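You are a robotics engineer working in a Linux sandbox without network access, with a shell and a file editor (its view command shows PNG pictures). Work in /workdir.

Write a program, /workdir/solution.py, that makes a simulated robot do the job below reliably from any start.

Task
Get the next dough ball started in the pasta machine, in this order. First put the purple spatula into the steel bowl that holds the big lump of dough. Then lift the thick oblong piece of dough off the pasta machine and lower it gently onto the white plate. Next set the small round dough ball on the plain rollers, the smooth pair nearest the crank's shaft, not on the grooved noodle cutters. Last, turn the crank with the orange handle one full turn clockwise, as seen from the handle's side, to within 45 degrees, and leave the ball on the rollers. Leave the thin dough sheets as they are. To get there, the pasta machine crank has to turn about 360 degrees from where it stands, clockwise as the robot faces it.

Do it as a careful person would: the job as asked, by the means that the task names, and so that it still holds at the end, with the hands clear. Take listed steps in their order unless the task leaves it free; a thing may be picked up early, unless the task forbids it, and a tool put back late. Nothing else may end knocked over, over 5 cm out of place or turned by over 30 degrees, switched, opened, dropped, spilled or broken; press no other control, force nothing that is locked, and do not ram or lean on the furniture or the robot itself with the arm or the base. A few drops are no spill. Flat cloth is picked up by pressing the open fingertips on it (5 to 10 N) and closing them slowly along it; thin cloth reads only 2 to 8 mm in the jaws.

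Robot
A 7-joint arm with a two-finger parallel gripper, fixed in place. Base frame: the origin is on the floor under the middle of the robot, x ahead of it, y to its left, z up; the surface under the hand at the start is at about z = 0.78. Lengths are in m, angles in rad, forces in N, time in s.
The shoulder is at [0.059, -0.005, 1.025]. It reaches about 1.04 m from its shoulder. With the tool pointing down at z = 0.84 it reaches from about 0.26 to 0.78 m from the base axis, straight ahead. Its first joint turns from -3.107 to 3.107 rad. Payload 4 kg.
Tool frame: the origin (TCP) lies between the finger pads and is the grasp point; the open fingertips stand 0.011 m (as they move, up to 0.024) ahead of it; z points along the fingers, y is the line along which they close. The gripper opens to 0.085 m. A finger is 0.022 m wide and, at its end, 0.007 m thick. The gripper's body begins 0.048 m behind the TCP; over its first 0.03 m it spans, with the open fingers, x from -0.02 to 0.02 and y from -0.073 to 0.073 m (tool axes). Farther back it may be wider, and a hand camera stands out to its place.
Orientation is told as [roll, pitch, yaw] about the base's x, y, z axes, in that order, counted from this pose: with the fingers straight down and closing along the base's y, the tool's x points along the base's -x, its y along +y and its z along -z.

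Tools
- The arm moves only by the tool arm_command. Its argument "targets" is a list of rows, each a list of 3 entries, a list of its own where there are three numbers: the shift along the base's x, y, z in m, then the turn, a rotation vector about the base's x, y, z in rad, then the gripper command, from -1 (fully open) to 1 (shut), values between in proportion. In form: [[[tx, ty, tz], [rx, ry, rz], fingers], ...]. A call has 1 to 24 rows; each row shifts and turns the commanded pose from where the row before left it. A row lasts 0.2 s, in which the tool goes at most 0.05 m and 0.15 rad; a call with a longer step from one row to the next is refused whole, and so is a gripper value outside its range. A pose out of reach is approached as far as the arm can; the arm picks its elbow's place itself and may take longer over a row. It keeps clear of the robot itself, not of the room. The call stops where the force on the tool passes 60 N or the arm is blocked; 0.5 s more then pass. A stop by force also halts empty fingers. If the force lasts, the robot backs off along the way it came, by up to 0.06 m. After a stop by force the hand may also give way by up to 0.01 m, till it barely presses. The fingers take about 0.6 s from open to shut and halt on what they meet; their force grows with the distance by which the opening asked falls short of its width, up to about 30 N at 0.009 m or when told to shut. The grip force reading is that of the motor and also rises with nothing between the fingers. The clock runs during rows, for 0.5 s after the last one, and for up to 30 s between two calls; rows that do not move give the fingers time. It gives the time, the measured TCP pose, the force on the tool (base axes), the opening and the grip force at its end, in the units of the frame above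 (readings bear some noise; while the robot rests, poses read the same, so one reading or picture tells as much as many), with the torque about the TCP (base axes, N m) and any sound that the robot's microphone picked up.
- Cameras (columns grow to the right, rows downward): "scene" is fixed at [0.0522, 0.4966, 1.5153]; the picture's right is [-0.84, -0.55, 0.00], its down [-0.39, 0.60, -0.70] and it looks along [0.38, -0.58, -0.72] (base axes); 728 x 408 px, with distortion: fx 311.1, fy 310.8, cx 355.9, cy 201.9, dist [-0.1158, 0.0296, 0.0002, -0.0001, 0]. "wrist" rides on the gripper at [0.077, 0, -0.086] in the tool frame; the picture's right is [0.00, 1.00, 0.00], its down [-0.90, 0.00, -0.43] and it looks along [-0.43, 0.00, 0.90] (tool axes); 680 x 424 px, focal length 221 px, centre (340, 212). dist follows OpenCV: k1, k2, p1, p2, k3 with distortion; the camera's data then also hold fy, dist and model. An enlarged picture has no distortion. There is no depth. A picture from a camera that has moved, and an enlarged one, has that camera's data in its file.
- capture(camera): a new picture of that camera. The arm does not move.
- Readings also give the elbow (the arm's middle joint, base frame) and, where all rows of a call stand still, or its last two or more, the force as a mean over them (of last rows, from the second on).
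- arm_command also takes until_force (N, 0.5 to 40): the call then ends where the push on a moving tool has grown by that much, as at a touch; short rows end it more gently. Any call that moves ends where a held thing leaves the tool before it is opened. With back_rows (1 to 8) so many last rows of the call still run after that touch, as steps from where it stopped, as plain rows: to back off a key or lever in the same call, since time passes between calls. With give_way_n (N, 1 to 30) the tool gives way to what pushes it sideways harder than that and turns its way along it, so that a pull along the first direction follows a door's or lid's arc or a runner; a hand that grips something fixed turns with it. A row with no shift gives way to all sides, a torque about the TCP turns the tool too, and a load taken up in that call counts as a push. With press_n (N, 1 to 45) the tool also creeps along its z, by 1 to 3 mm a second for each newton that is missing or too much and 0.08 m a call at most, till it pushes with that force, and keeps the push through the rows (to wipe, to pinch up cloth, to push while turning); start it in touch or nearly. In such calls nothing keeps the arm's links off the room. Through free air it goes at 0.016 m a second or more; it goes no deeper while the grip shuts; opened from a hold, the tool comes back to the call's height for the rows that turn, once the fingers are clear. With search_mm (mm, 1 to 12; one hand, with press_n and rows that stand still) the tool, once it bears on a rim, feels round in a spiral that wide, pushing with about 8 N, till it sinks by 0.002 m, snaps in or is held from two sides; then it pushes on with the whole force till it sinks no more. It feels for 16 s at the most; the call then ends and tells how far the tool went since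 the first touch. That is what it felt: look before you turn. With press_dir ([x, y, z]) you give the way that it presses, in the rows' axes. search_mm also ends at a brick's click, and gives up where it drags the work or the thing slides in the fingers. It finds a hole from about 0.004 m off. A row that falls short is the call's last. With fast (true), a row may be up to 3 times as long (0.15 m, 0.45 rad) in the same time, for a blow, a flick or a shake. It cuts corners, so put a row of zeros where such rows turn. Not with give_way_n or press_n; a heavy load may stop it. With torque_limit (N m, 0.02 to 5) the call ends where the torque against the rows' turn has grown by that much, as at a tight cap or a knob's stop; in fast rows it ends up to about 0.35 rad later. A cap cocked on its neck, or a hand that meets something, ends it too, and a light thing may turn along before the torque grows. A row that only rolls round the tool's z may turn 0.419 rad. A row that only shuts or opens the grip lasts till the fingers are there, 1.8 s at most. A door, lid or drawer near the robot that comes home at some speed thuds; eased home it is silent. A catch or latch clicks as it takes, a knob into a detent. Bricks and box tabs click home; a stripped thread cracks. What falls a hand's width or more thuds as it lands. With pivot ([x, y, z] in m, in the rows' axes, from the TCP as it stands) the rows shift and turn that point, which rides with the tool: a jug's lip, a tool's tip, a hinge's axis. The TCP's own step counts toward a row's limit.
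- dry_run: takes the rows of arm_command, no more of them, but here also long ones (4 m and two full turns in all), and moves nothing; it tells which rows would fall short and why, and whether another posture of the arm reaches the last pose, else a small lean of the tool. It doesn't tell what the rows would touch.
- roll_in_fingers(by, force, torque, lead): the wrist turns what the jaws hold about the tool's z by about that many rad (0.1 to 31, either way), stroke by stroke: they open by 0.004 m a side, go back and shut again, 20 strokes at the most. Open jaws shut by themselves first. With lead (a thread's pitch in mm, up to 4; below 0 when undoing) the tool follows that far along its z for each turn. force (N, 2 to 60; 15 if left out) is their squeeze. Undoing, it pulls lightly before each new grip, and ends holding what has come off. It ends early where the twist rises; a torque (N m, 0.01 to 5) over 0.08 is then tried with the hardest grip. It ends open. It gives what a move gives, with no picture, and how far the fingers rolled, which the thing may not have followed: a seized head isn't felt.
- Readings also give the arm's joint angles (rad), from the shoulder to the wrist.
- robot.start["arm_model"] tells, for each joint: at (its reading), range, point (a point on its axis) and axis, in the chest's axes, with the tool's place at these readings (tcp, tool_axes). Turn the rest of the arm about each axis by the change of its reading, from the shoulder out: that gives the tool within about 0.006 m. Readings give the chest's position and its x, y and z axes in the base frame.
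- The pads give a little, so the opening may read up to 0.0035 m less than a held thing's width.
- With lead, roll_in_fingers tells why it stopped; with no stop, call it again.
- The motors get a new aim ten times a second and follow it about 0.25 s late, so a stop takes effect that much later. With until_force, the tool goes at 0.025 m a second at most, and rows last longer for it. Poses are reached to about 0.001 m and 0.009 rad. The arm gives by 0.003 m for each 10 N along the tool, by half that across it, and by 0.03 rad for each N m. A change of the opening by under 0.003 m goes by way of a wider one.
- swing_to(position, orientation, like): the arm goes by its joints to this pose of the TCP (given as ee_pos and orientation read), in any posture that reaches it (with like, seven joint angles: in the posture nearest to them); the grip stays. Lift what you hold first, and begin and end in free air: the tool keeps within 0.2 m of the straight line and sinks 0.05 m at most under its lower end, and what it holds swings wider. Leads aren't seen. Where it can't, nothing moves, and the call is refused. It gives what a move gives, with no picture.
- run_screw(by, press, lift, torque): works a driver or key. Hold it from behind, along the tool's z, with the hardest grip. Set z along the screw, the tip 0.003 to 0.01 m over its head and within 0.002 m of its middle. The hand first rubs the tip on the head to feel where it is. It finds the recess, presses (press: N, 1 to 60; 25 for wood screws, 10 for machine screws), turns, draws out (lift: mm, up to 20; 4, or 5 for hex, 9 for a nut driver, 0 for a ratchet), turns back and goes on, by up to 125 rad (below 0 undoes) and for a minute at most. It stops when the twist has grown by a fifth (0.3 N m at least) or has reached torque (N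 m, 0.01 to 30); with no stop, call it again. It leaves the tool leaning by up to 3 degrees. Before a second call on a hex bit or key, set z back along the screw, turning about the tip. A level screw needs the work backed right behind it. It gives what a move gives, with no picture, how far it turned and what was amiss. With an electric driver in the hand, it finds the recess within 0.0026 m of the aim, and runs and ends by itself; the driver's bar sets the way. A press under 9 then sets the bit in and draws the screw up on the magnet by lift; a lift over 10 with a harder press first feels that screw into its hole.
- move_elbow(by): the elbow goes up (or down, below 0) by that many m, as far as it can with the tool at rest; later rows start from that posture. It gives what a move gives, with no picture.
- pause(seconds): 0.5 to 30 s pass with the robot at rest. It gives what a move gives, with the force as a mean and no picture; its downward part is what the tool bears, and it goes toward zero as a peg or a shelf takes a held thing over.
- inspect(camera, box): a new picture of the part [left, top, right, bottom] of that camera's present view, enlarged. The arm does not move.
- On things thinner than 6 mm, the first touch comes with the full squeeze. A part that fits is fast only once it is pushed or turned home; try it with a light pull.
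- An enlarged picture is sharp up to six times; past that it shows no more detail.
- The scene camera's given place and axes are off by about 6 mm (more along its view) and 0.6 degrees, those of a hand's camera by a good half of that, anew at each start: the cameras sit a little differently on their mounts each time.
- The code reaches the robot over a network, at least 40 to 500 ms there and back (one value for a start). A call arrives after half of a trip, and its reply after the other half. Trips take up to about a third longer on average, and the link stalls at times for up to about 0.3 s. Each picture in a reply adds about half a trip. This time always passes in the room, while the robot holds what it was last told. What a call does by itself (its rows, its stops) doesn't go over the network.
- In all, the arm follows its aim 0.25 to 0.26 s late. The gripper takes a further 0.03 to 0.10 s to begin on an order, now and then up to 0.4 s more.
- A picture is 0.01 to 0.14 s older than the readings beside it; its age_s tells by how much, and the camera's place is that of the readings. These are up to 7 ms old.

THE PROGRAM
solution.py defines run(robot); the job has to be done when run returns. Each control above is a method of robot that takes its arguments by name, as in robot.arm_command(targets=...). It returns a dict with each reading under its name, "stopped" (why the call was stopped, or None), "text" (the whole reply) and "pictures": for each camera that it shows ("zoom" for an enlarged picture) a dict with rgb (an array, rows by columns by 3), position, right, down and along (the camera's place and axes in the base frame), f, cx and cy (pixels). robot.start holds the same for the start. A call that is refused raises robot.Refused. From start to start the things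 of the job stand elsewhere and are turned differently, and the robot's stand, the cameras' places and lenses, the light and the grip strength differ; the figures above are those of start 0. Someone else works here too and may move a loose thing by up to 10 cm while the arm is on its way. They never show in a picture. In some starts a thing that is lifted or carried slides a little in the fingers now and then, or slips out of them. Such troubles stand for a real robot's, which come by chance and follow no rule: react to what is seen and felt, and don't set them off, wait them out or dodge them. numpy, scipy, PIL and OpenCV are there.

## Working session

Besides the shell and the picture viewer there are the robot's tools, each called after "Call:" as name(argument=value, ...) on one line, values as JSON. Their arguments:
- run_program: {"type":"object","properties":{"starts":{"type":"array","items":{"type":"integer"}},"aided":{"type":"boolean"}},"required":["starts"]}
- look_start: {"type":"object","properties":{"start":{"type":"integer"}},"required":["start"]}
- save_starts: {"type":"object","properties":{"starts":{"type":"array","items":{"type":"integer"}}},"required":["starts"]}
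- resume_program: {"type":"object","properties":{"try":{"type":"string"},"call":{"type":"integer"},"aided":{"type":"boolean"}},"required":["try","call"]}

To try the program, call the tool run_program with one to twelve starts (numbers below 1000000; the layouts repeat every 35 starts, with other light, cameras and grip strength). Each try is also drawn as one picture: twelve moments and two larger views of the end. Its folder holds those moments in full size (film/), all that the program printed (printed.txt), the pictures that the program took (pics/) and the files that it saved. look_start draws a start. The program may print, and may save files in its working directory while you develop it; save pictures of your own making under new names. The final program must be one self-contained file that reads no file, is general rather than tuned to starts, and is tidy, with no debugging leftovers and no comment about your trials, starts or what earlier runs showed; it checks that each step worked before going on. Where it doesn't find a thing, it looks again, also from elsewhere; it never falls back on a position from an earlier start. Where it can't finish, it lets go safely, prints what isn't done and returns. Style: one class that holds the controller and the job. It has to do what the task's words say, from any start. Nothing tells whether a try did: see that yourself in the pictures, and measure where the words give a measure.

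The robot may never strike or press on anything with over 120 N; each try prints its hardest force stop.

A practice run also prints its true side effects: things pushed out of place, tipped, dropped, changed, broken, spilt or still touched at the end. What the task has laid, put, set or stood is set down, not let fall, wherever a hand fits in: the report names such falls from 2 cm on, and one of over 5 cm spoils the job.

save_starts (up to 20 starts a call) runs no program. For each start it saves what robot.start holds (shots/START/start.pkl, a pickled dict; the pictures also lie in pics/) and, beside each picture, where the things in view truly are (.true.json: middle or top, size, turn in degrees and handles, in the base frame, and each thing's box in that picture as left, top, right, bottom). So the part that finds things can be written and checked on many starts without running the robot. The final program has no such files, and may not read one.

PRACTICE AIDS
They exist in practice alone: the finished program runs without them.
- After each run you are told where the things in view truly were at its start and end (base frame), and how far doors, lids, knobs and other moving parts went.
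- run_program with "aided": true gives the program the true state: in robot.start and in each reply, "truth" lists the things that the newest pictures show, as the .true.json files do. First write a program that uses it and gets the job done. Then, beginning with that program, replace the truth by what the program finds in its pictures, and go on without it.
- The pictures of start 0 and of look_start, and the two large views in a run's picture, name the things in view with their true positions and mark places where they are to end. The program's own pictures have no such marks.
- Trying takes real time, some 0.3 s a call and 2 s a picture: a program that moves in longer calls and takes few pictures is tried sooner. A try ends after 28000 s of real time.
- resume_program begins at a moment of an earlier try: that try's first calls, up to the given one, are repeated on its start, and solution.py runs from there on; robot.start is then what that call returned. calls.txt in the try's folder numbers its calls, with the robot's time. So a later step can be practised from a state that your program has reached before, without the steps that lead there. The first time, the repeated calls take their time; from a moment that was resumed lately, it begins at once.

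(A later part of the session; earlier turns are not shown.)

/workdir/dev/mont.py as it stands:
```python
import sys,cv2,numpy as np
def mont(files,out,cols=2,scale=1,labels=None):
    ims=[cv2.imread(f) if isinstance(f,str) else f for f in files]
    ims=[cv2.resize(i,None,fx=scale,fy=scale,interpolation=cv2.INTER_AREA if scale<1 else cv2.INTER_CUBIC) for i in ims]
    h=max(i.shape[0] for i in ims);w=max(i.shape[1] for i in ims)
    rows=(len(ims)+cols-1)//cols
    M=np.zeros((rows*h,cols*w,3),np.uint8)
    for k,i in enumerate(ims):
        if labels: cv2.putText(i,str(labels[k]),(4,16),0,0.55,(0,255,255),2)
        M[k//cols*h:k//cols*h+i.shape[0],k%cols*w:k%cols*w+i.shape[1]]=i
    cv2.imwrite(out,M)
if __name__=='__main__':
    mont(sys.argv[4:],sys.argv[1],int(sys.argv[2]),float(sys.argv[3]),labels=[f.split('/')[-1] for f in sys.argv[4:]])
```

```bash
cd /workdir; python -c "
import sys;sys.path.insert(0,'dev')
from mont import *
r=range(9,20)
mont([f'shots/{i}/pics/000_scene.png' for i in r],'dev/a.png',4,0.68,list(r))
mont([f'shots/{i}/pics/000_wrist.png' for i in r],'dev/b.png',4,0.72,list(r))
import json,pickle
for i in (1,2,3,18):
    for c in ('scene','wrist'):
        for t in json.load(open(f'shots/{i}/pics/000_{c}.true.json'))['things'][7:]: print(i,t)
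for i in range(20):
    d=pickle.load(open(f'shots/{i}/start.pkl','rb'))
    p=d['pictures']
    print(i,d['orientation'],d['joint angles'],p['scene']['position'],p['scene']['f'],p['scene']['rgb'].shape,p['wrist']['f'],p['wrist']['rgb'].shape,p['wrist'].get('dist'),p['scene'].get('model'))
"
```

```text
1 {'name': 'dough lump', 'centre': [0.472, -0.317, 0.827], 'corners': [[0.526, -0.38, 0.829], [0.522, -0.252, 0.822], [0.405, -0.279, 0.809], [0.42, -0.39, 0.82]], 'top_z': 0.893, 'box': [124, 259, 197, 301]}
1 {'name': 'dough lump', 'centre': [0.472, -0.317, 0.827], 'corners': [[0.526, -0.38, 0.829], [0.522, -0.252, 0.822], [0.405, -0.279, 0.809], [0.42, -0.39, 0.82]], 'top_z': 0.893, 'box': [292, 222, 364, 288]}
2 {'name': 'plain roller', 'centre': [0.566, -0.448, 0.88], 'moves': 'turns', 'axis': [-1.0, 0.05, 0.0], 'pivot': [0.566, -0.448, 0.88], 'now': -0.0, 'shut_open': [0.0, 360.0], 'box': [454, 145, 471, 154]}
2 {'name': 'left wide noodle roller', 'centre': [0.563, -0.5, 0.887], 'moves': 'turns', 'axis': [1.0, -0.05, 0.0], 'pivot': [0.563, -0.5, 0.887], 'now': 0.0, 'shut_open': [0.0, 360.0]}
2 {'name': 'right wide noodle roller', 'centre': [0.562, -0.517, 0.887], 'moves': 'turns', 'axis': [-1.0, 0.05, 0.0], 'pivot': [0.562, -0.517, 0.887], 'now': 0.0, 'shut_open': [0.0, 360.0], 'box': [464, 137, 498, 152]}
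2 {'name': 'left fine noodle roller', 'centre': [0.561, -0.535, 0.887], 'moves': 'turns', 'axis': [1.0, -0.05, 0.0], 'pivot': [0.561, -0.535, 0.887], 'now': 0.0, 'shut_open': [0.0, 360.0]}
2 {'name': 'right fine noodle roller', 'centre': [0.56, -0.552, 0.887], 'moves': 'turns', 'axis': [-1.0, 0.05, 0.0], 'pivot': [0.56, -0.552, 0.887], 'now': 0.0, 'shut_open': [0.0, 360.0], 'box': [467, 133, 500, 147]}
2 {'name': 'thickness dial', 'centre': [0.668, -0.436, 0.88], 'handles': [[0.669, -0.437, 0.88]], 'moves': 'turns', 'axis': [1.0, -0.05, 0.0], 'pivot': [0.654, -0.436, 0.88], 'now': 45.0, 'shut_open': [0.0, 270.0], 'box': [441, 141, 450, 151]}
2 {'name': 'plain roller', 'centre': [0.566, -0.448, 0.88], 'moves': 'turns', 'axis': [-1.0, 0.05, 0.0], 'pivot': [0.566, -0.448, 0.88], 'now': -0.0, 'shut_open': [0.0, 360.0], 'box': [262, 269, 271, 295]}
2 {'name': 'left wide noodle roller', 'centre': [0.563, -0.5, 0.887], 'moves': 'turns', 'axis': [1.0, -0.05, 0.0], 'pivot': [0.563, -0.5, 0.887], 'now': 0.0, 'shut_open': [0.0, 360.0], 'box': [223, 224, 230, 265]}
2 {'name': 'right wide noodle roller', 'centre': [0.562, -0.517, 0.887], 'moves': 'turns', 'axis': [-1.0, 0.05, 0.0], 'pivot': [0.562, -0.517, 0.887], 'now': 0.0, 'shut_open': [0.0, 360.0], 'box': [215, 238, 229, 271]}
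2 {'name': 'left fine noodle roller', 'centre': [0.561, -0.535, 0.887], 'moves': 'turns', 'axis': [1.0, -0.05, 0.0], 'pivot': [0.561, -0.535, 0.887], 'now': 0.0, 'shut_open': [0.0, 360.0], 'box': [202, 223, 215, 282]}
2 {'name': 'right fine noodle roller', 'centre': [0.56, -0.552, 0.887], 'moves': 'turns', 'axis': [-1.0, 0.05, 0.0], 'pivot': [0.56, -0.552, 0.887], 'now': 0.0, 'shut_open': [0.0, 360.0], 'box': [195, 237, 215, 290]}
2 {'name': 'thickness dial', 'centre': [0.668, -0.436, 0.88], 'handles': [[0.669, -0.437, 0.88]], 'moves': 'turns', 'axis': [1.0, -0.05, 0.0], 'pivot': [0.654, -0.436, 0.88], 'now': 45.0, 'shut_open': [0.0, 270.0], 'box': [265, 304, 282, 311]}
3 {'name': 'plain roller', 'centre': [0.566, -0.448, 0.88], 'moves': 'turns', 'axis': [-1.0, 0.05, 0.0], 'pivot': [0.566, -0.448, 0.88], 'now': -0.0, 'shut_open': [0.0, 360.0], 'box': [583, 135, 602, 149]}
3 {'name': 'dough sheet', 'centre': [0.676, -0.185, 0.782], 'corners': [[0.703, -0.082, 0.781], [0.649, -0.091, 0.781], [0.636, -0.273, 0.782], [0.702, -0.28, 0.781]], 'top_z': 0.783, 'box': [488, 165, 540, 194]}
3 {'name': 'left wide noodle roller', 'centre': [0.563, -0.5, 0.887], 'moves': 'turns', 'axis': [1.0, -0.05, 0.0], 'pivot': [0.563, -0.5, 0.887], 'now': 0.0, 'shut_open': [0.0, 360.0]}
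3 {'name': 'thickness dial', 'centre': [0.668, -0.436, 0.88], 'handles': [[0.669, -0.437, 0.88]], 'moves': 'turns', 'axis': [1.0, -0.05, 0.0], 'pivot': [0.654, -0.436, 0.88], 'now': 45.0, 'shut_open': [0.0, 270.0], 'box': [567, 129, 579, 139]}
3 {'name': 'right wide noodle roller', 'centre': [0.562, -0.517, 0.887], 'moves': 'turns', 'axis': [-1.0, 0.05, 0.0], 'pivot': [0.562, -0.517, 0.887], 'now': 0.0, 'shut_open': [0.0, 360.0], 'box': [598, 130, 635, 155]}
3 {'name': 'dough lump', 'centre': [0.627, 0.092, 0.827], 'corners': [[0.69, 0.135, 0.809], [0.584, 0.17, 0.82], [0.547, 0.071, 0.829], [0.663, 0.019, 0.822]], 'top_z': 0.893, 'box': [431, 184, 491, 237]}
3 {'name': 'left fine noodle roller', 'centre': [0.561, -0.535, 0.887], 'moves': 'turns', 'axis': [1.0, -0.05, 0.0], 'pivot': [0.561, -0.535, 0.887], 'now': 0.0, 'shut_open': [0.0, 360.0]}
3 {'name': 'plain roller', 'centre': [0.566, -0.448, 0.88], 'moves': 'turns', 'axis': [-1.0, 0.05, 0.0], 'pivot': [0.566, -0.448, 0.88], 'now': -0.0, 'shut_open': [0.0, 360.0], 'box': [177, 253, 197, 287]}
3 {'name': 'dough sheet', 'centre': [0.676, -0.185, 0.782], 'corners': [[0.703, -0.082, 0.781], [0.649, -0.091, 0.781], [0.636, -0.273, 0.782], [0.702, -0.28, 0.781]], 'top_z': 0.783, 'box': [292, 249, 382, 275]}
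3 {'name': 'left wide noodle roller', 'centre': [0.563, -0.5, 0.887], 'moves': 'turns', 'axis': [1.0, -0.05, 0.0], 'pivot': [0.563, -0.5, 0.887], 'now': 0.0, 'shut_open': [0.0, 360.0], 'box': [122, 201, 148, 273]}
3 {'name': 'thickness dial', 'centre': [0.668, -0.436, 0.88], 'handles': [[0.669, -0.437, 0.88]], 'moves': 'turns', 'axis': [1.0, -0.05, 0.0], 'pivot': [0.654, -0.436, 0.88], 'now': 45.0, 'shut_open': [0.0, 270.0]}
3 {'name': 'right wide noodle roller', 'centre': [0.562, -0.517, 0.887], 'moves': 'turns', 'axis': [-1.0, 0.05, 0.0], 'pivot': [0.562, -0.517, 0.887], 'now': 0.0, 'shut_open': [0.0, 360.0], 'box': [113, 216, 151, 284]}
3 {'name': 'dough lump', 'centre': [0.627, 0.092, 0.827], 'corners': [[0.69, 0.135, 0.809], [0.584, 0.17, 0.82], [0.547, 0.071, 0.829], [0.663, 0.019, 0.822]], 'top_z': 0.893, 'box': [438, 221, 519, 295]}
3 {'name': 'left fine noodle roller', 'centre': [0.561, -0.535, 0.887], 'moves': 'turns', 'axis': [1.0, -0.05, 0.0], 'pivot': [0.561, -0.535, 0.887], 'now': 0.0, 'shut_open': [0.0, 360.0], 'box': [97, 200, 142, 279]}
18 {'name': 'plain roller', 'centre': [0.566, -0.448, 0.88], 'moves': 'turns', 'axis': [-1.0, 0.05, 0.0], 'pivot': [0.566, -0.448, 0.88], 'now': -0.0, 'shut_open': [0.0, 360.0], 'box': [287, 127, 308, 132]}
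18 {'name': 'left wide noodle roller', 'centre': [0.563, -0.5, 0.887], 'moves': 'turns', 'axis': [1.0, -0.05, 0.0], 'pivot': [0.563, -0.5, 0.887], 'now': 0.0, 'shut_open': [0.0, 360.0]}
18 {'name': 'right wide noodle roller', 'centre': [0.562, -0.517, 0.887], 'moves': 'turns', 'axis': [-1.0, 0.05, 0.0], 'pivot': [0.562, -0.517, 0.887], 'now': 0.0, 'shut_open': [0.0, 360.0], 'box': [293, 115, 333, 119]}
18 {'name': 'thickness dial', 'centre': [0.668, -0.436, 0.88], 'handles': [[0.669, -0.437, 0.88]], 'moves': 'turns', 'axis': [1.0, -0.05, 0.0], 'pivot': [0.654, -0.436, 0.88], 'now': 45.0, 'shut_open': [0.0, 270.0], 'box': [274, 129, 282, 140]}
18 {'name': 'left fine noodle roller', 'centre': [0.561, -0.535, 0.887], 'moves': 'turns', 'axis': [1.0, -0.05, 0.0], 'pivot': [0.561, -0.535, 0.887], 'now': 0.0, 'shut_open': [0.0, 360.0]}
18 {'name': 'dough sheet', 'centre': [0.676, -0.185, 0.782], 'corners': [[0.703, -0.082, 0.781], [0.649, -0.091, 0.781], [0.636, -0.273, 0.782], [0.702, -0.28, 0.781]], 'top_z': 0.783, 'box': [249, 187, 285, 238]}
18 {'name': 'right fine noodle roller', 'centre': [0.56, -0.552, 0.887], 'moves': 'turns', 'axis': [-1.0, 0.05, 0.0], 'pivot': [0.56, -0.552, 0.887], 'now': 0.0, 'shut_open': [0.0, 360.0], 'box': [294, 110, 335, 113]}
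18 {'name': 'plain roller', 'centre': [0.566, -0.448, 0.88], 'moves': 'turns', 'axis': [-1.0, 0.05, 0.0], 'pivot': [0.566, -0.448, 0.88], 'now': -0.0, 'shut_open': [0.0, 360.0], 'box': [203, 267, 218, 290]}
18 {'name': 'left wide noodle roller', 'centre': [0.563, -0.5, 0.887], 'moves': 'turns', 'axis': [1.0, -0.05, 0.0], 'pivot': [0.563, -0.5, 0.887], 'now': 0.0, 'shut_open': [0.0, 360.0], 'box': [152, 215, 176, 293]}
18 {'name': 'right wide noodle roller', 'centre': [0.562, -0.517, 0.887], 'moves': 'turns', 'axis': [-1.0, 0.05, 0.0], 'pivot': [0.562, -0.517, 0.887], 'now': 0.0, 'shut_open': [0.0, 360.0], 'box': [143, 231, 177, 297]}
18 {'name': 'thickness dial', 'centre': [0.668, -0.436, 0.88], 'handles': [[0.669, -0.437, 0.88]], 'moves': 'turns', 'axis': [1.0, -0.05, 0.0], 'pivot': [0.654, -0.436, 0.88], 'now': 45.0, 'shut_open': [0.0, 270.0]}
18 {'name': 'left fine noodle roller', 'centre': [0.561, -0.535, 0.887], 'moves': 'turns', 'axis': [1.0, -0.05, 0.0], 'pivot': [0.561, -0.535, 0.887], 'now': 0.0, 'shut_open': [0.0, 360.0], 'box': [127, 214, 155, 262]}
18 {'name': 'dough sheet', 'centre': [0.676, -0.185, 0.782], 'corners': [[0.703, -0.082, 0.781], [0.649, -0.091, 0.781], [0.636, -0.273, 0.782], [0.702, -0.28, 0.781]], 'top_z': 0.783, 'box': [312, 259, 401, 285]}
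18 {'name': 'right fine noodle roller', 'centre': [0.56, -0.552, 0.887], 'moves': 'turns', 'axis': [-1.0, 0.05, 0.0], 'pivot': [0.56, -0.552, 0.887], 'now': 0.0, 'shut_open': [0.0, 360.0], 'box': [119, 230, 155, 297]}
0 [0.0, 0.0, 0.0] [-0.143, 0.01, 0.15, 1.433, -0.002, 1.696, -2.848] [0.0522 0.4966 1.5153] 311.1 (408, 728, 3) 221.0 (424, 680, 3) None radial
1 [0.0, 0.0, 0.0] [-1.033, 0.068, 0.003, 1.424, 0.0, 1.649, -2.103] [0.3974 0.4954 1.3569] 367.2 (408, 728, 3) 221.0 (424, 680, 3) None radial
2 [0.0, 0.001, 0.0] [-0.529, 0.243, 0.333, 1.258, -0.079, 1.653, -2.295] [0.4024 0.4968 1.5151] 287.4 (408, 728, 3) 221.0 (424, 680, 3) None radial
3 [0.0, 0.0, 0.0] [-0.026, 0.23, 0.569, 1.426, -0.124, 1.52, -2.552] [0.2235 0.648  1.5151] 344.2 (408, 728, 3) 221.0 (424, 680, 3) None radial
4 [0.0, 0.0, 0.0] [-0.78, 0.082, 0.429, 1.36, -0.035, 1.709, -1.939] [0.2192 0.4949 1.5166] 252.3 (408, 728, 3) 221.0 (424, 680, 3) None radial
5 [0.0, 0.0, 0.0] [-0.63, 0.419, -1.213, 1.358, 0.393, 1.625, 2.611] [0.0568 0.6484 1.5157] 252.3 (408, 728, 3) 221.0 (424, 680, 3) None radial
6 [0.0, 0.0, 0.0] [-0.065, 0.23, 0.564, 1.405, -0.122, 1.541, -2.524] [0.0513 0.4962 1.5151] 371.4 (408, 728, 3) 221.0 (424, 680, 3) None radial
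7 [0.0, 0.0, 0.0] [-0.757, 0.058, 0.22, 1.401, -0.012, 1.684, -2.166] [0.0549 0.6485 1.5164] 252.3 (408, 728, 3) 221.0 (424, 680, 3) None radial
8 [0.0, 0.0, 0.0] [-0.906, 0.054, 0.045, 1.473, -0.002, 1.614, -2.19] [0.0505 0.4949 1.5166] 252.3 (408, 728, 3) 221.0 (424, 680, 3) None radial
9 [0.0, 0.0, 0.0] [0.066, 0.225, 0.569, 1.435, -0.12, 1.517, -2.646] [0.4029 0.4968 1.5154] 286.6 (408, 728, 3) 221.0 (424, 680, 3) None radial
10 [0.0, 0.0, -0.002] [1.988, -0.422, 1.257, 1.482, 0.41, 1.778, 2.47] [0.0511 0.6456 1.5158] 283.8 (408, 728, 3) 221.0 (424, 680, 3) None radial
11 [0.0, 0.0, 0.0] [0.422, 0.136, 0.801, 1.466, -0.098, 1.58, -2.768] [0.4024 0.6459 1.356 ] 351.7 (408, 728, 3) 221.0 (424, 680, 3) None radial
12 [0.0, 0.0, 0.0] [0.422, 0.03, -0.03, 1.363, 0.0, 1.749, 2.69] [0.4004 0.4964 1.5148] 371.5 (408, 728, 3) 221.0 (424, 680, 3) None radial
13 [0.0, 0.0, -0.002] [2.033, -0.538, 1.159, 1.412, 0.522, 1.915, 2.4] [0.399  0.6459 1.5153] 285.7 (408, 728, 3) 221.0 (424, 680, 3) None radial
14 [0.0, 0.0, 0.0] [-0.037, 0.508, -0.71, 1.147, 0.323, 1.593, 2.543] [0.2189 0.6465 1.5149] 341.0 (408, 728, 3) 221.0 (424, 680, 3) None radial
15 [0.0, 0.0, -0.002] [0.489, 0.237, -0.187, 1.347, 0.044, 1.56, 2.471] [0.0523 0.6466 1.5153] 343.4 (408, 728, 3) 221.0 (424, 680, 3) None radial
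16 [0.0, 0.0, -0.002] [1.895, -0.609, 1.154, 1.62, 0.562, 1.763, 2.442] [0.3983 0.4977 1.5142] 287.6 (408, 728, 3) 221.0 (424, 680, 3) None radial
17 [0.0, 0.0, -0.002] [1.85, -0.482, 1.213, 1.489, 0.463, 1.806, 2.578] [0.3986 0.497  1.5146] 351.2 (408, 728, 3) 221.0 (424, 680, 3) None radial
18 [0.0, 0.0, 0.0] [-0.164, 0.239, 0.543, 1.447, -0.122, 1.489, -2.438] [0.4001 0.4959 1.5153] 340.0 (408, 728, 3) 221.0 (424, 680, 3) None radial
19 [0.0, 0.0, 0.0] [-1.082, 0.072, 0.002, 1.442, 0.0, 1.628, -2.058] [0.4009 0.6451 1.5147] 299.3 (408, 728, 3) 221.0 (424, 680, 3) None radial
```

View /workdir/dev/b.png

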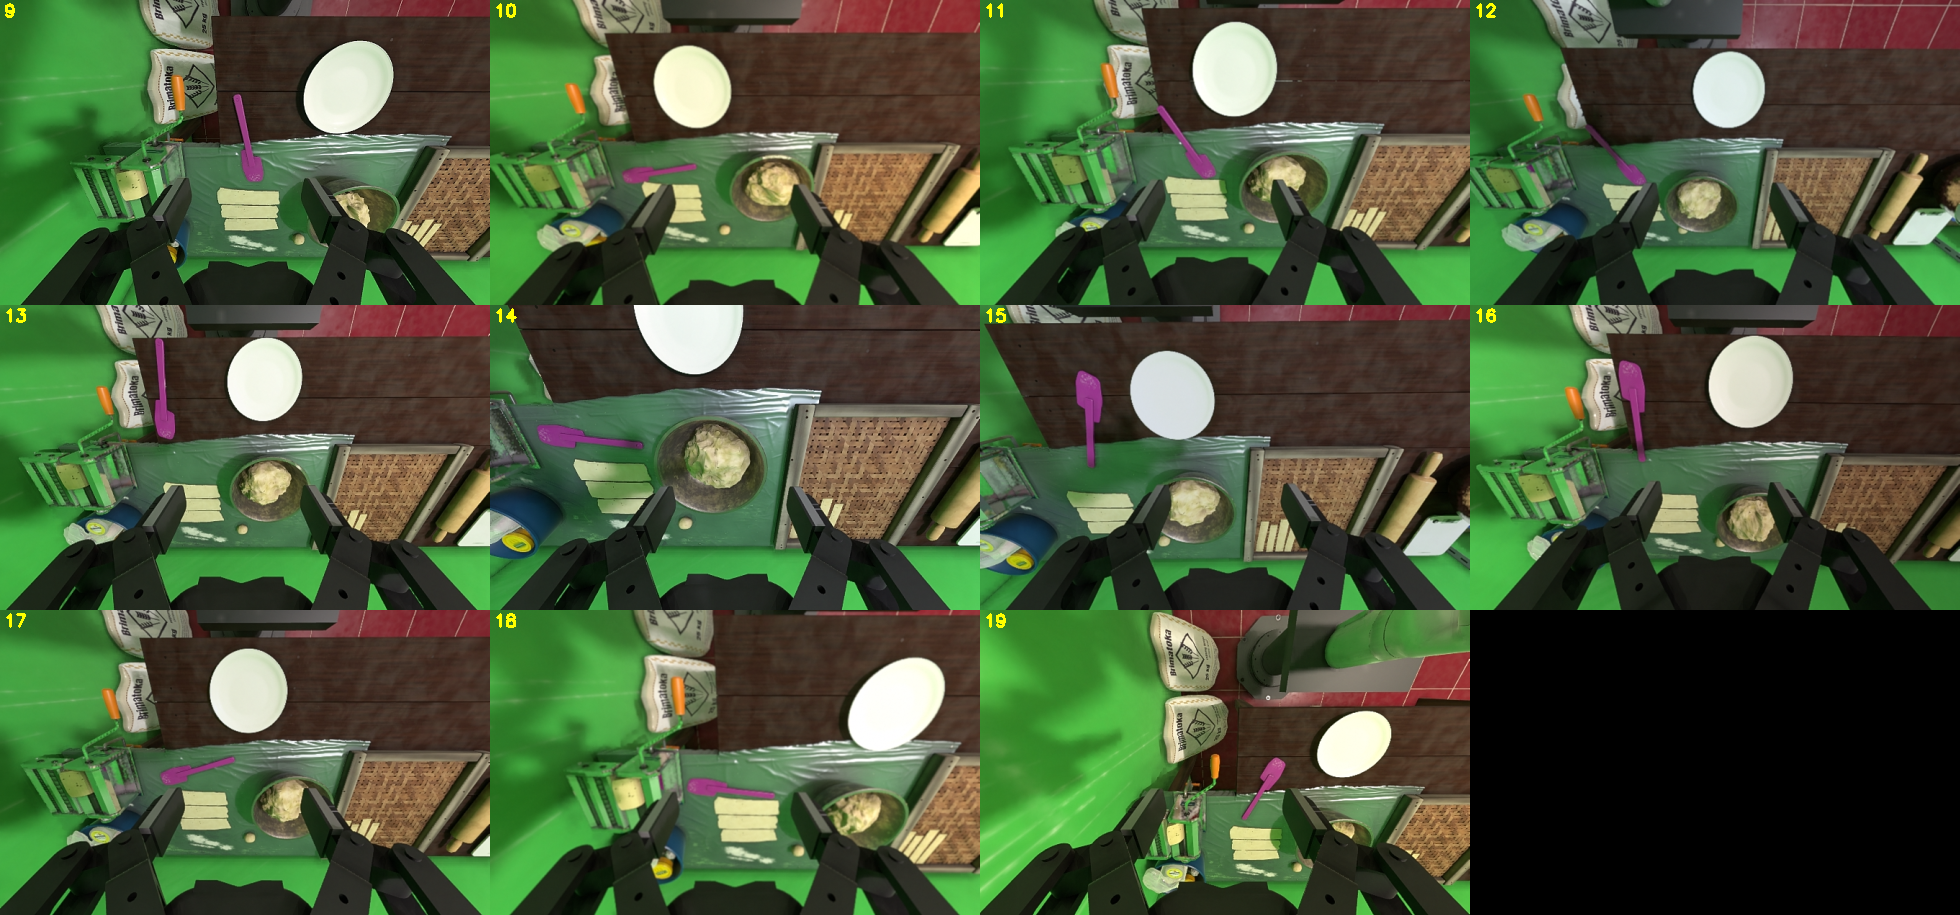

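```bash
cd /workdir; cat > dev/base.py <<'E'
import numpy as np, cv2, pickle
from scipy.spatial.transform import Rotation as Rot
R0=np.diag([-1.,1.,-1.])
def rv(v): return Rot.from_rotvec(v).as_matrix()
def ori(r): return Rot.from_euler('xyz',r).as_matrix()@R0
def rpy(R): return Rot.from_matrix(R@R0).as_euler('xyz')
class B:
    def __init__(s,robot):
        s.r=robot; s.last=robot.start; s.g=-1; s.n=0
        s.T={}
        s.note(robot.start)
    def note(s,r):
        for t in r.get('truth',[]) or []: s.T[t['name']]=t
        if 'ee_pos' in r: s.last=r
        return r
    @property
    def p(s): return np.array(s.last['ee_pos'])
    @property
    def R(s): return ori(s.last['orientation'])
    def rows(s,p,R,g=None,step=0.045,astep=0.14):
        if g is not None: s.g=g
        d=np.array(p)-s.p; w=Rot.from_matrix(R@s.R.T).as_rotvec()
        n=int(max(1,np.ceil(np.linalg.norm(d)/step),np.ceil(np.linalg.norm(w)/astep)))
        return [[list(d/n),list(w/n),s.g]]*n
    def go(s,p,R=None,g=None,step=0.045,**k):
        R=s.R if R is None else R
        rows=s.rows(p,R,g,step)
        for i in range(0,len(rows),24):
            r=s.note(s.r.arm_command(targets=rows[i:i+24],**k))
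            if r['stopped']: print('STOP',r['stopped']);break
        print('go',np.round(p,3),'->',r['ee_pos'],r['orientation'],r['joint angles'],r['contact_force'],r['clock'])
        return r
    def grip(s,g,n=1):
        s.g=g
        r=s.note(s.r.arm_command(targets=[[[0,0,0],[0,0,0],g]]*n)); print('grip',g,r['width'],r['finger_force'],r['contact_force'],r['ee_pos']); return r
    def save(s,name,r):
        for k,p in r['pictures'].items():
            cv2.imwrite(f'{name}_{k}.png',p['rgb'][...,::-1])
        pickle.dump({k:v for k,v in r.items()},open(f'{name}.pkl','wb'))
    def cap(s,name,cam='wrist'):
        r=s.note(s.r.capture(camera=cam)); s.save(name,r); return r
    def zoom(s,name,P,half,cam='wrist'):
        c=s.note(s.r.capture(camera=cam))['pictures'][cam]
        d=np.array(P)-c['position']; z=d@c['along']
        u=c['cx']+c['f']*(d@c['right'])/z; v=c['cy']+c['f']*(d@c['down'])/z
        h=half*c['f']/z
        H,W=c['rgb'].shape[:2]
        box=[max(0,u-h*1.5),max(0,v-h),min(W,u+h*1.5),min(H,v+h)]
        r=s.note(s.r.inspect(camera=cam,box=[int(b) for b in box])); s.save(name,r)
        print(name,box,{k:(v if k!='rgb' else v.shape) for k,v in r['pictures']['zoom'].items()})
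        return r
E
cat > solution.py <<'E'
import sys; sys.path.insert(0,'/workdir/dev')
from base import *
def run(robot):
    b=B(robot)
    top=np.array(b.T['pasta machine rollers']['top'])
    print([m for m in dir(robot) if not m.startswith('_')])
    b.zoom('hand',b.p+[0,0,0.1],0.2,'scene')
    r=b.go([0.5,-0.384,1.08],R0); print(r['text']); print(r.keys(), r['pictures'].keys())
    r=b.cap('m1'); print(r['text'],r.keys())
    r=b.zoom('m1z',top,0.11); print(r['text'],r.keys())
    b.go([0.56,-0.384,1.0],R0)
    b.cap('m2'); b.zoom('m2z',top,0.08)
    b.zoom('hand2',b.p+[0,0,0.1],0.2,'scene')
    b.go([0.40,-0.34,1.02],R0)
    b.cap('m3'); b.zoom('m3z',[0.4,-0.32,0.86],0.1)
    b.go([0.54,-0.25,1.0],rv([-0.7,0,0])@R0)
    b.cap('m4'); b.zoom('m4z',top,0.08)
    b.go([0.45,-0.384,1.02],rv([0,-0.5,0])@R0)
    b.cap('m5'); b.zoom('m5z',top,0.08)
    b.go([0.65,0.1,1.08],R0)
    b.cap('b1'); b.zoom('b1z',[0.646,0.18,0.85],0.15)
    b.zoom('hand3',b.p+[0,0,0.1],0.2,'scene')
    for P,R in (([0.864,0.057,0.8],R0),([0.864,0.057,0.8],rv([0,-0.5,0])@R0),([0.864,0.057,0.8],rv([0,-0.5,0])@rv([0,0,3.1])@R0),([0.864,0.057,0.8],rv([0,-0.5,0])@rv([0,0,-3.1])@R0)):
        d=np.array(P)-b.p; w=Rot.from_matrix(R@b.R.T).as_rotvec()
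        r=robot.dry_run(targets=[[list(d),list(w),-1]]); print(r)
    b.grip(1); b.cap('closed')
    b.zoom('hand4',b.p+[0,0,0.1],0.2,'scene')
    b.grip(0); b.cap('half')
    b.grip(0.5);b.grip(-0.5);b.grip(-1)
E
```

```text
(no output)
```

Call:
run_program(starts=[0], aided=true)

```text
start 0: the program ran to its end; ended at 35 s after 43 calls; force stops 0; side effects: none; picture: runs/002_start0/film.png
truly, at the start (base frame, m): purple spatula middle [0.599, -0.142, 0.784], turned 69.0 degrees; floury dough bowl middle [0.646, 0.18, 0.827], turned 153.0 degrees; flattened dough piece middle [0.532, -0.397, 0.901]; side plate middle [0.329, 0.061, 0.79], turned -25.0 degrees; dough ball middle [0.864, 0.057, 0.795]; pasta machine rollers top [0.566, -0.384, 0.893], turned -93.0 degrees; pasta machine crank middle [0.503, -0.345, 0.871], turned to -0.0 degrees (shut 0.0, open 360.0)
truly, at the end (base frame, m): purple spatula middle [0.599, -0.142, 0.784], turned 69.0 degrees; floury dough bowl middle [0.646, 0.18, 0.827], turned 153.0 degrees; flattened dough piece middle [0.532, -0.397, 0.901]; side plate middle [0.329, 0.061, 0.79], turned -25.0 degrees; dough ball middle [0.864, 0.057, 0.795]; pasta machine rollers top [0.566, -0.384, 0.893], turned -93.0 degrees; dough lump middle [0.657, 0.166, 0.827]; dough sheet middle [0.676, -0.135, 0.782]; dough sheet middle [0.74, -0.136, 0.782]; dough sheet middle [0.804, -0.126, 0.782]
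truly, parts that move: pasta machine crank turns from 0 (shut) to 360 (open) degrees: -0 at the start, -0 to -0 on the way, -0 at the end; plain roller turns from 0 (shut) to 360 (open) degrees: -0 at the start, -0 to -0 on the way, -0 at the end; left wide noodle roller turns from 0 (shut) to 360 (open) degrees: 0 at the start, 0 to 0 on the way, 0 at the end; right wide noodle roller turns from 0 (shut) to 360 (open) degrees: 0 at the start, 0 to 0 on the way, 0 at the end; left fine noodle roller turns from 0 (shut) to 360 (open) degrees: 0 at the start, 0 to 0 on the way, 0 at the end; right fine noodle roller turns from 0 (shut) to 360 (open) degrees: 0 at the start, 0 to 0 on the way, 0 at the end; thickness dial turns from 0 (shut) to 270 (open) degrees: 45 at the start, 45 to 45 on the way, 45 at the end
ort': 'row 1 (row 1: joint 6, 7 at its end (1 is at the shoulder); short by 0.331 m and 2.915 rad; another posture of the arm reaches the last pose)', 'truth': [{'name': 'purple spatula', 'centre': [0.599, -0.142, 0.784], 'size': [0.266, 0.06, 0.008], 'yaw': 69.0, 'tilt': 0, 'foot_top_z': [0.78, 0.788]}, {'name': 'floury dough bowl', 'centre': [0.646, 0.18, 0.827], 'size': [0.252, 0.248, 0.094], 'yaw': 153.0, 'tilt': 0, 'foot_top_z': [0.78, 0.875]}, {'name': 'flattened dough piece', 'centre': [0.532, -0.397, 0.901], 'corners': [[0.567, -0.381, 0.885], [0.498, -0.378, 0.889], [0.495, -0.413, 0.909], [0.564, -0.417, 0.911]], 'top_z': 0.916}, {'name': 'side plate', 'centre': [0.329, 0.061, 0.79], 'size': [0.2, 0.197, 0.02], 'yaw': -25.0, 'tilt': 0, 'foot_top_z': [0.78, 0.8]}, {'name': 'dough ball', 'centre': [0.864, 0.057, 0.795], 'corners': [[0.882, 0.065, 0.796], [0.854, 0.077, 0.793], [0.848, 0.045, 0.793], [0.874, 0.038, 0.793]], 'top_z': 0.814}, {'name': 'pasta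 machine rollers', 'top': [0.566, -0.384, 0.893], 'size': [0.06, 0.136], 'yaw': -93.0}, {'name': 'dough lump', 'centre': [0.657, 0.166, 0.827], 'corners': [[0.735, 0.143, 0.822], [0.669, 0.242, 0.809], [0.57, 0.189, 0.82], [0.617, 0.094, 0.829]], 'top_z': 0.893}, {'name': 'dough sheet', 'centre': [0.676, -0.135, 0.782], 'corners': [[0.703, -0.032, 0.781], [0.649, -0.041, 0.781], [0.636, -0.223, 0.782], [0.702, -0.23, 0.781]], 'top_z': 0.783}, {'name': 'dough sheet', 'centre': [0.74, -0.136, 0.782], 'corners': [[0.766, -0.222, 0.781], [0.767, -0.032, 0.781], [0.723, -0.03, 0.781], [0.708, -0.222, 0.781]], 'top_z': 0.783}, {'name': 'dough sheet', 'centre': [0.804, -0.126, 0.782], 'corners': [[0.832, -0.217, 0.782], [0.824, -0.021, 0.782], [0.779, -0.035, 0.781], [0.774, -0.209, 0.782]], 'top_z': 0.783}], 'pictures': {}}
grip 1 0.0001 24.7 [-0.6, 0.7, 0.5] [0.6511, 0.0979, 1.0784]
hand4 [np.float64(98.3225486795852), np.float64(7.836500843424275), np.float64(363.7509929335969), np.float64(184.78879701276543)] {'position': array([0.0522, 0.4966, 1.5153]), 'right': array([-0.8363, -0.5483,  0.    ]), 'down': array([-0.3926,  0.5988, -0.6981]), 'along': array([ 0.3828, -0.5838, -0.716 ]), 'f': 637.4, 'cx': 650.5, 'cy': 445.3, 'age_s': 0.019, 'rgb': (409, 728, 3)}
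grip 0 0.0422 0.0 [0.3, 0.2, 0.1] [0.6512, 0.0977, 1.0786]
grip 0.5 0.0214 0.1 [-0.2, 0.4, -0.1] [0.6512, 0.0978, 1.0786]
grip -0.5 0.064 0.1 [-0.6, 1.5, 0.6] [0.6512, 0.0978, 1.0786]
grip -1 0.0852 0.1 [-0.1, 0.8, 0.2] [0.6512, 0.0978, 1.0786]
```

```bash
cd /workdir; ls runs/002_start0 runs/002_start0/pics| head -90; sed -e "s/'truth': .*//" runs/002_start0/printed.txt | cut -c1-600; cat runs/002_start0/calls.txt | cut -c1-200 | head -20
```

```text
runs/002_start0:
b1.pkl
b1_wrist.png
b1z.pkl
b1z_zoom.png
calls.txt
closed.pkl
closed_wrist.png
film
film.png
half.pkl
half_wrist.png
hand.pkl
hand2.pkl
hand2_zoom.png
hand3.pkl
hand3_zoom.png
hand4.pkl
hand4_zoom.png
hand_zoom.png
m1.pkl
m1_wrist.png
m1z.pkl
m1z_zoom.png
m2.pkl
m2_wrist.png
m2z.pkl
m2z_zoom.png
m3.pkl
m3_wrist.png
m3z.pkl
m3z_zoom.png
m4.pkl
m4_wrist.png
m4z.pkl
m4z_zoom.png
m5.pkl
m5_wrist.png
m5z.pkl
m5z_zoom.png
pics
printed.txt
solution.py

runs/002_start0/pics:
000_scene.json
000_scene.png
000_wrist.json
000_wrist.png
001_scene.json
001_scene.png
002_zoom.json
002_zoom.png
004_wrist.json
004_wrist.png
005_wrist.json
005_wrist.png
006_zoom.json
006_zoom.png
009_wrist.json
009_wrist.png
010_wrist.json
010_wrist.png
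011_zoom.json
011_zoom.png
012_scene.json
012_scene.png
013_zoom.json
013_zoom.png
015_wrist.json
015_wrist.png
016_wrist.json
016_wrist.png
017_zoom.json
017_zoom.png
020_wrist.json
020_wrist.png
021_wrist.json
021_wrist.png
022_zoom.json
022_zoom.png
024_wrist.json
024_wrist.png
025_wrist.json
025_wrist.png
026_zoom.json
026_zoom.png
029_wrist.json
029_wrist.png
030_wrist.json
['Refused', 'start']
hand [np.float64(238.11345599635445), 0, np.float64(532.5559416272583), np.float64(149.3936026383662)] {'position': array([0.0522, 0.4966, 1.5153]), 'right': array([-0.8363, -0.5483,  0.    ]), 'down': array([-0.3926,  0.5988, -0.6981]), 'along': array([ 0.3828, -0.5838, -0.716 ]), 'f': 714.3, 'cx': 288.7, 'cy': 517.3, 'age_s': 0.036, 'rgb': (409, 728, 3)}
go [ 0.5   -0.384  1.08 ] -> [0.499, -0.3827, 1.0802] [0.0, 0.0, 0.0] [-0.599, 0.702, 0.33, 0.745, -0.213, 1.717, -2.32] [0.4, -0.9, 0.3] 3.8
clock: 3.8
ee_pos: [0.499, -0.3827, 1.0802]
orientation: [0.0, 0.0, 0.0]
contact_force: [0.4, -0.9, 0.3]
ft_torque: [0.0, 0.01, 0.0]
width: 0.0851
finger_force: 0.0
joint angles: [-0.599, 0.702, 0.33, 0.745, -0.213, 1.717, -2.32]
elbow: [0.2867, -0.1589, 1.3444]
joints allow a turn about the tool's z of: [0.873, -5.76]
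chest position: [0.0, 0.0, 1.0246]
chest axes: [[1.0, 0.0, 0.0], [0.0, 1.0, 0.0], [0.0, 0.0, 1.0]]
dict_keys(['stopped', 'text', 'clock', 'ee_pos', 'orientation', 'contact_force', 'ft_torque', 'width', 'finger_force', 'joint angles', 'elbow', "joints allow a turn about the tool's z of", 'chest position', 'chest axes', 'truth', 'pictures']) dict_keys([])
taken dict_keys(['stopped', 'text', 'taken', 'truth', 'pictures'])
m1z [np.float64(220.8781334083587), np.float64(142.39323053307513), np.float64(457.07610584972633), np.float64(299.85854549398687)] {'position': array([ 0.4218, -0.3827,  1.1663]), 'right': array([0.001, 1.   , 0.001]), 'down': array([ 0.9029, -0.0013,  0.4298]), 'along': array([ 4.298e-01,  5.000e-04, -9.029e-01]), 'f': 596.9, 'cx': 344.1, 'cy': 189.0, 'age_s': 0.017, 'rgb': (424, 680, 3)}
2.70 times; it has an f, cx and cy of its own dict_keys(['stopped', 'text', '2.70 times; it has an f, cx and cy of its own', 'truth', 'pictures'])
go [ 0.56  -0.384  1.   ] -> [0.5602, -0.3856, 0.9983] [0.0, 0.0, 0.0] [-0.555, 0.857, 0.325, 0.705, -0.243, 1.604, -2.379] [0.6, -0.3, -0.2] 7.0
m2z [np.float64(214.47387008192575), np.float64(118.87727072703491), np.float64(469.11465518209843), np.float64(288.63779412715)] {'position': array([ 0.4835, -0.3858,  1.0845]), 'right': array([1.e-03, 1.e+00, 9.e-04]), 'down': array([ 0.9029, -0.0013,  0.4299]), 'along': array([ 4.299e-01,  4.000e-04, -9.029e-01]), 'f': 551.3, 'cx': 336.3, 'cy': 234.4, 'age_s': 0.028, 'rgb': (424, 680, 3)}
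hand2 [np.float64(281.4844085005184), np.float64(5.439477536101052), np.float64(466.65145107631986), np.float64(128.88417258663543)] {'position': array([0.0522, 0.4966, 1.5153]), 'right': array([-0.8363, -0.5483,  0.    ]), 'down': array([-0.3926,  0.5988, -0.6981]), 'along': array([ 0.3828, -0.5838, -0.716 ]), 'f': 942.1, 'cx': 306.3, 'cy': 634.3, 'age_s': 0.033, 'rgb': (409, 728, 3)}
go [ 0.4  -0.34  1.02] -> [0.4005, -0.3423, 1.0229] [0.0, 0.0, 0.0] [-0.576, 0.44, 0.337, 1.384, -0.145, 1.342, -2.225] [0.0, 0.0, 0.8] 11.0
m3z [np.float64(230.35218747291114), np.float64(93.13162338511711), np.float64(487.84175506753445), np.float64(264.791335114866)] {'position': array([ 0.324 , -0.3424,  1.109 ]), 'right': array([0.0013, 1.    , 0.001 ]), 'down': array([ 0.9028, -0.0016,  0.43  ]), 'along': array([ 4.300e-01,  4.000e-04, -9.028e-01]), 'f': 548.1, 'cx': 294.1, 'cy': 295.1, 'age_s': 0.043, 'rgb': (424, 680, 3)}
go [ 0.54 -0.25  1.  ] -> [0.5371, -0.2485, 0.9974] [-0.7, 0.0, -0.003] [0.387, 0.604, 0.791, 1.595, 0.325, 0.922, -3.054] [-1.3, 0.2, -0.2] 13.9
m4z [np.float64(213.05142815185945), np.float64(136.1764255060931), np.float64(406.6120487545045), np.float64(265.2168392411898)] {'position': array([ 0.4613, -0.1924,  1.0632]), 'right': array([-0.0009,  0.7658, -0.6432]), 'down': array([0.9037, 0.276 , 0.3274]), 'along': array([ 0.4281, -0.5809, -0.6923]), 'f': 726.5, 'cx': 440.2, 'cy': 249.8, 'age_s': 0.014, 'rgb': (424, 680, 3)}
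go [ 0.45  -0.384  1.02 ] -> [0.4503, -0.3825, 1.0193] [-0.003, -0.501, 0.003] [-0.853, 0.396, 0.227, 1.58, -0.627, 0.998, -1.787] [-0.5, 0.4, 0.3] 18.2
m5z [np.float64(243.94795723976193), np.float64(146.27841469979944), np.float64(434.3866563366359), np.float64(273.2375474310487)] {'position': array([ 0.3418, -0.383 ,  1.0583]), 'right': array([-0.0014,  1.    , -0.0015]), 'down': array([0.5853, 0.002 , 0.8108]), 'along': array([ 8.108e-01,  2.000e-04, -5.853e-01]), 'f': 737.9, 'cx': 345.0, 'cy': 220.3, 'age_s': 0.016, 'rgb': (424, 680, 3)}
go [0.65 0.1  1.08] -> [0.6515, 0.097, 1.0798] [0.003, -0.002, 0.0] [0.405, 0.817, 0.857, 0.639, -0.611, 1.838, -3.061] [0.8, -0.1, 0.4] 23.3
b1z [np.float64(240.40728942514215), np.float64(56.36713288264541), np.float64(555.5622601082828), np.float64(266.4704466714058)] {'position': array([0.5751, 0.0962, 1.1656]), 'right': array([0.0014, 1.    , 0.0035]), 'down': array([ 0.9024, -0.0029,  0.4308]), 'along': array([ 0.4308,  0.0025, -0.9024]), 'f': 446.3, 'cx': 223.9, 'cy': 315.0, 'age_s': 0.019, 'rgb': (424, 680, 3)}
hand3 [np.float64(98.27422190475752), np.float64(7.0065117647255875), np.float64(363.8249589965534), np.float64(184.0403364925895)] {'position': array([0.0522, 0.4966, 1.5153]), 'right': array([-0.8363, -0.5483,  0.    ]), 'down': array([-0.3926,  0.5988, -0.6981]), 'along': array([ 0.3828, -0.5838, -0.716 ]), 'f': 637.4, 'cx': 650.5, 'cy': 445.3, 'age_s': 0.024, 'rgb': (409, 728, 3)}
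{'stopped': None, 'text': 'would fall short: row 1 (row 1: joint 7 at its end (1 is at the shoulder); short by 0.207 m and 0.0 rad; no clear posture reaches the last pose from here; it does with the tool turned by [0.0, -0.524, 0.0] rad about the base axes)', 'would fall short': 'row 1 (row 1: joint 7 at its end (1 is at the shoulder); short by 0.207 m and 0.0 rad; no clear posture reaches the last pose from here; it does with the tool turned by [0.0, -0.524, 0.0] rad about the base axes)', 
{'stopped': None, 'text': 'every row is in reach', 'every row is in reach': '', 
{'stopped': None, 'text': 'every row is in reach', 'every row is in reach': '', 
{'stopped': None, 'text': 'would fall short: row 1 (row 1: joint 6, 7 at its end (1 is at the shoulder); short by 0.331 m and 2.915 rad; another posture of the arm reaches the last pose)', 'would fall short': 'row 1 (row 1: joint 6, 7 at its end (1 is at the shoulder); short by 0.331 m and 2.915 rad; another posture of the arm reaches the last pose)', 
grip 1 0.0001 24.7 [-0.6, 0.7, 0.5] [0.6511, 0.0979, 1.0784]
hand4 [np.float64(98.3225486795852), np.float64(7.836500843424275), np.float64(363.7509929335969), np.float64(184.78879701276543)] {'position': array([0.0522, 0.4966, 1.5153]), 'right': array([-0.8363, -0.5483,  0.    ]), 'down': array([-0.3926,  0.5988, -0.6981]), 'along': array([ 0.3828, -0.5838, -0.716 ]), 'f': 637.4, 'cx': 650.5, 'cy': 445.3, 'age_s': 0.019, 'rgb': (409, 728, 3)}
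grip 0 0.0422 0.0 [0.3, 0.2, 0.1] [0.6512, 0.0977, 1.0786]
grip 0.5 0.0214 0.1 [-0.2, 0.4, -0.1] [0.6512, 0.0978, 1.0786]
grip -0.5 0.064 0.1 [-0.6, 1.5, 0.6] [0.6512, 0.0978, 1.0786]
grip -1 0.0852 0.1 [-0.1, 0.8, 0.2] [0.6512, 0.0978, 1.0786]
1 0.2 s capture
2 0.5 s inspect
3 3.8 s arm_command
4 4.0 s capture
5 4.4 s capture
6 4.7 s inspect
7 7.0 s arm_command
8 7.2 s capture
9 7.5 s capture
10 7.8 s inspect
11 8.2 s capture
12 8.6 s inspect
13 11.0 s arm_command
14 11.2 s capture
15 11.6 s capture
16 12.0 s inspect
17 13.9 s arm_command
18 14.2 s capture
19 14.5 s capture
20 14.9 s inspect
```

```bash
cd /workdir/runs/002_start0; python ../../dev/mont.py ../../dev/a.png 3 0.95 m1z_zoom.png m2z_zoom.png m3z_zoom.png m4z_zoom.png m5z_zoom.png b1z_zoom.png hand_zoom.png hand3_zoom.png closed_wrist.png
```

```text
(no output)
```

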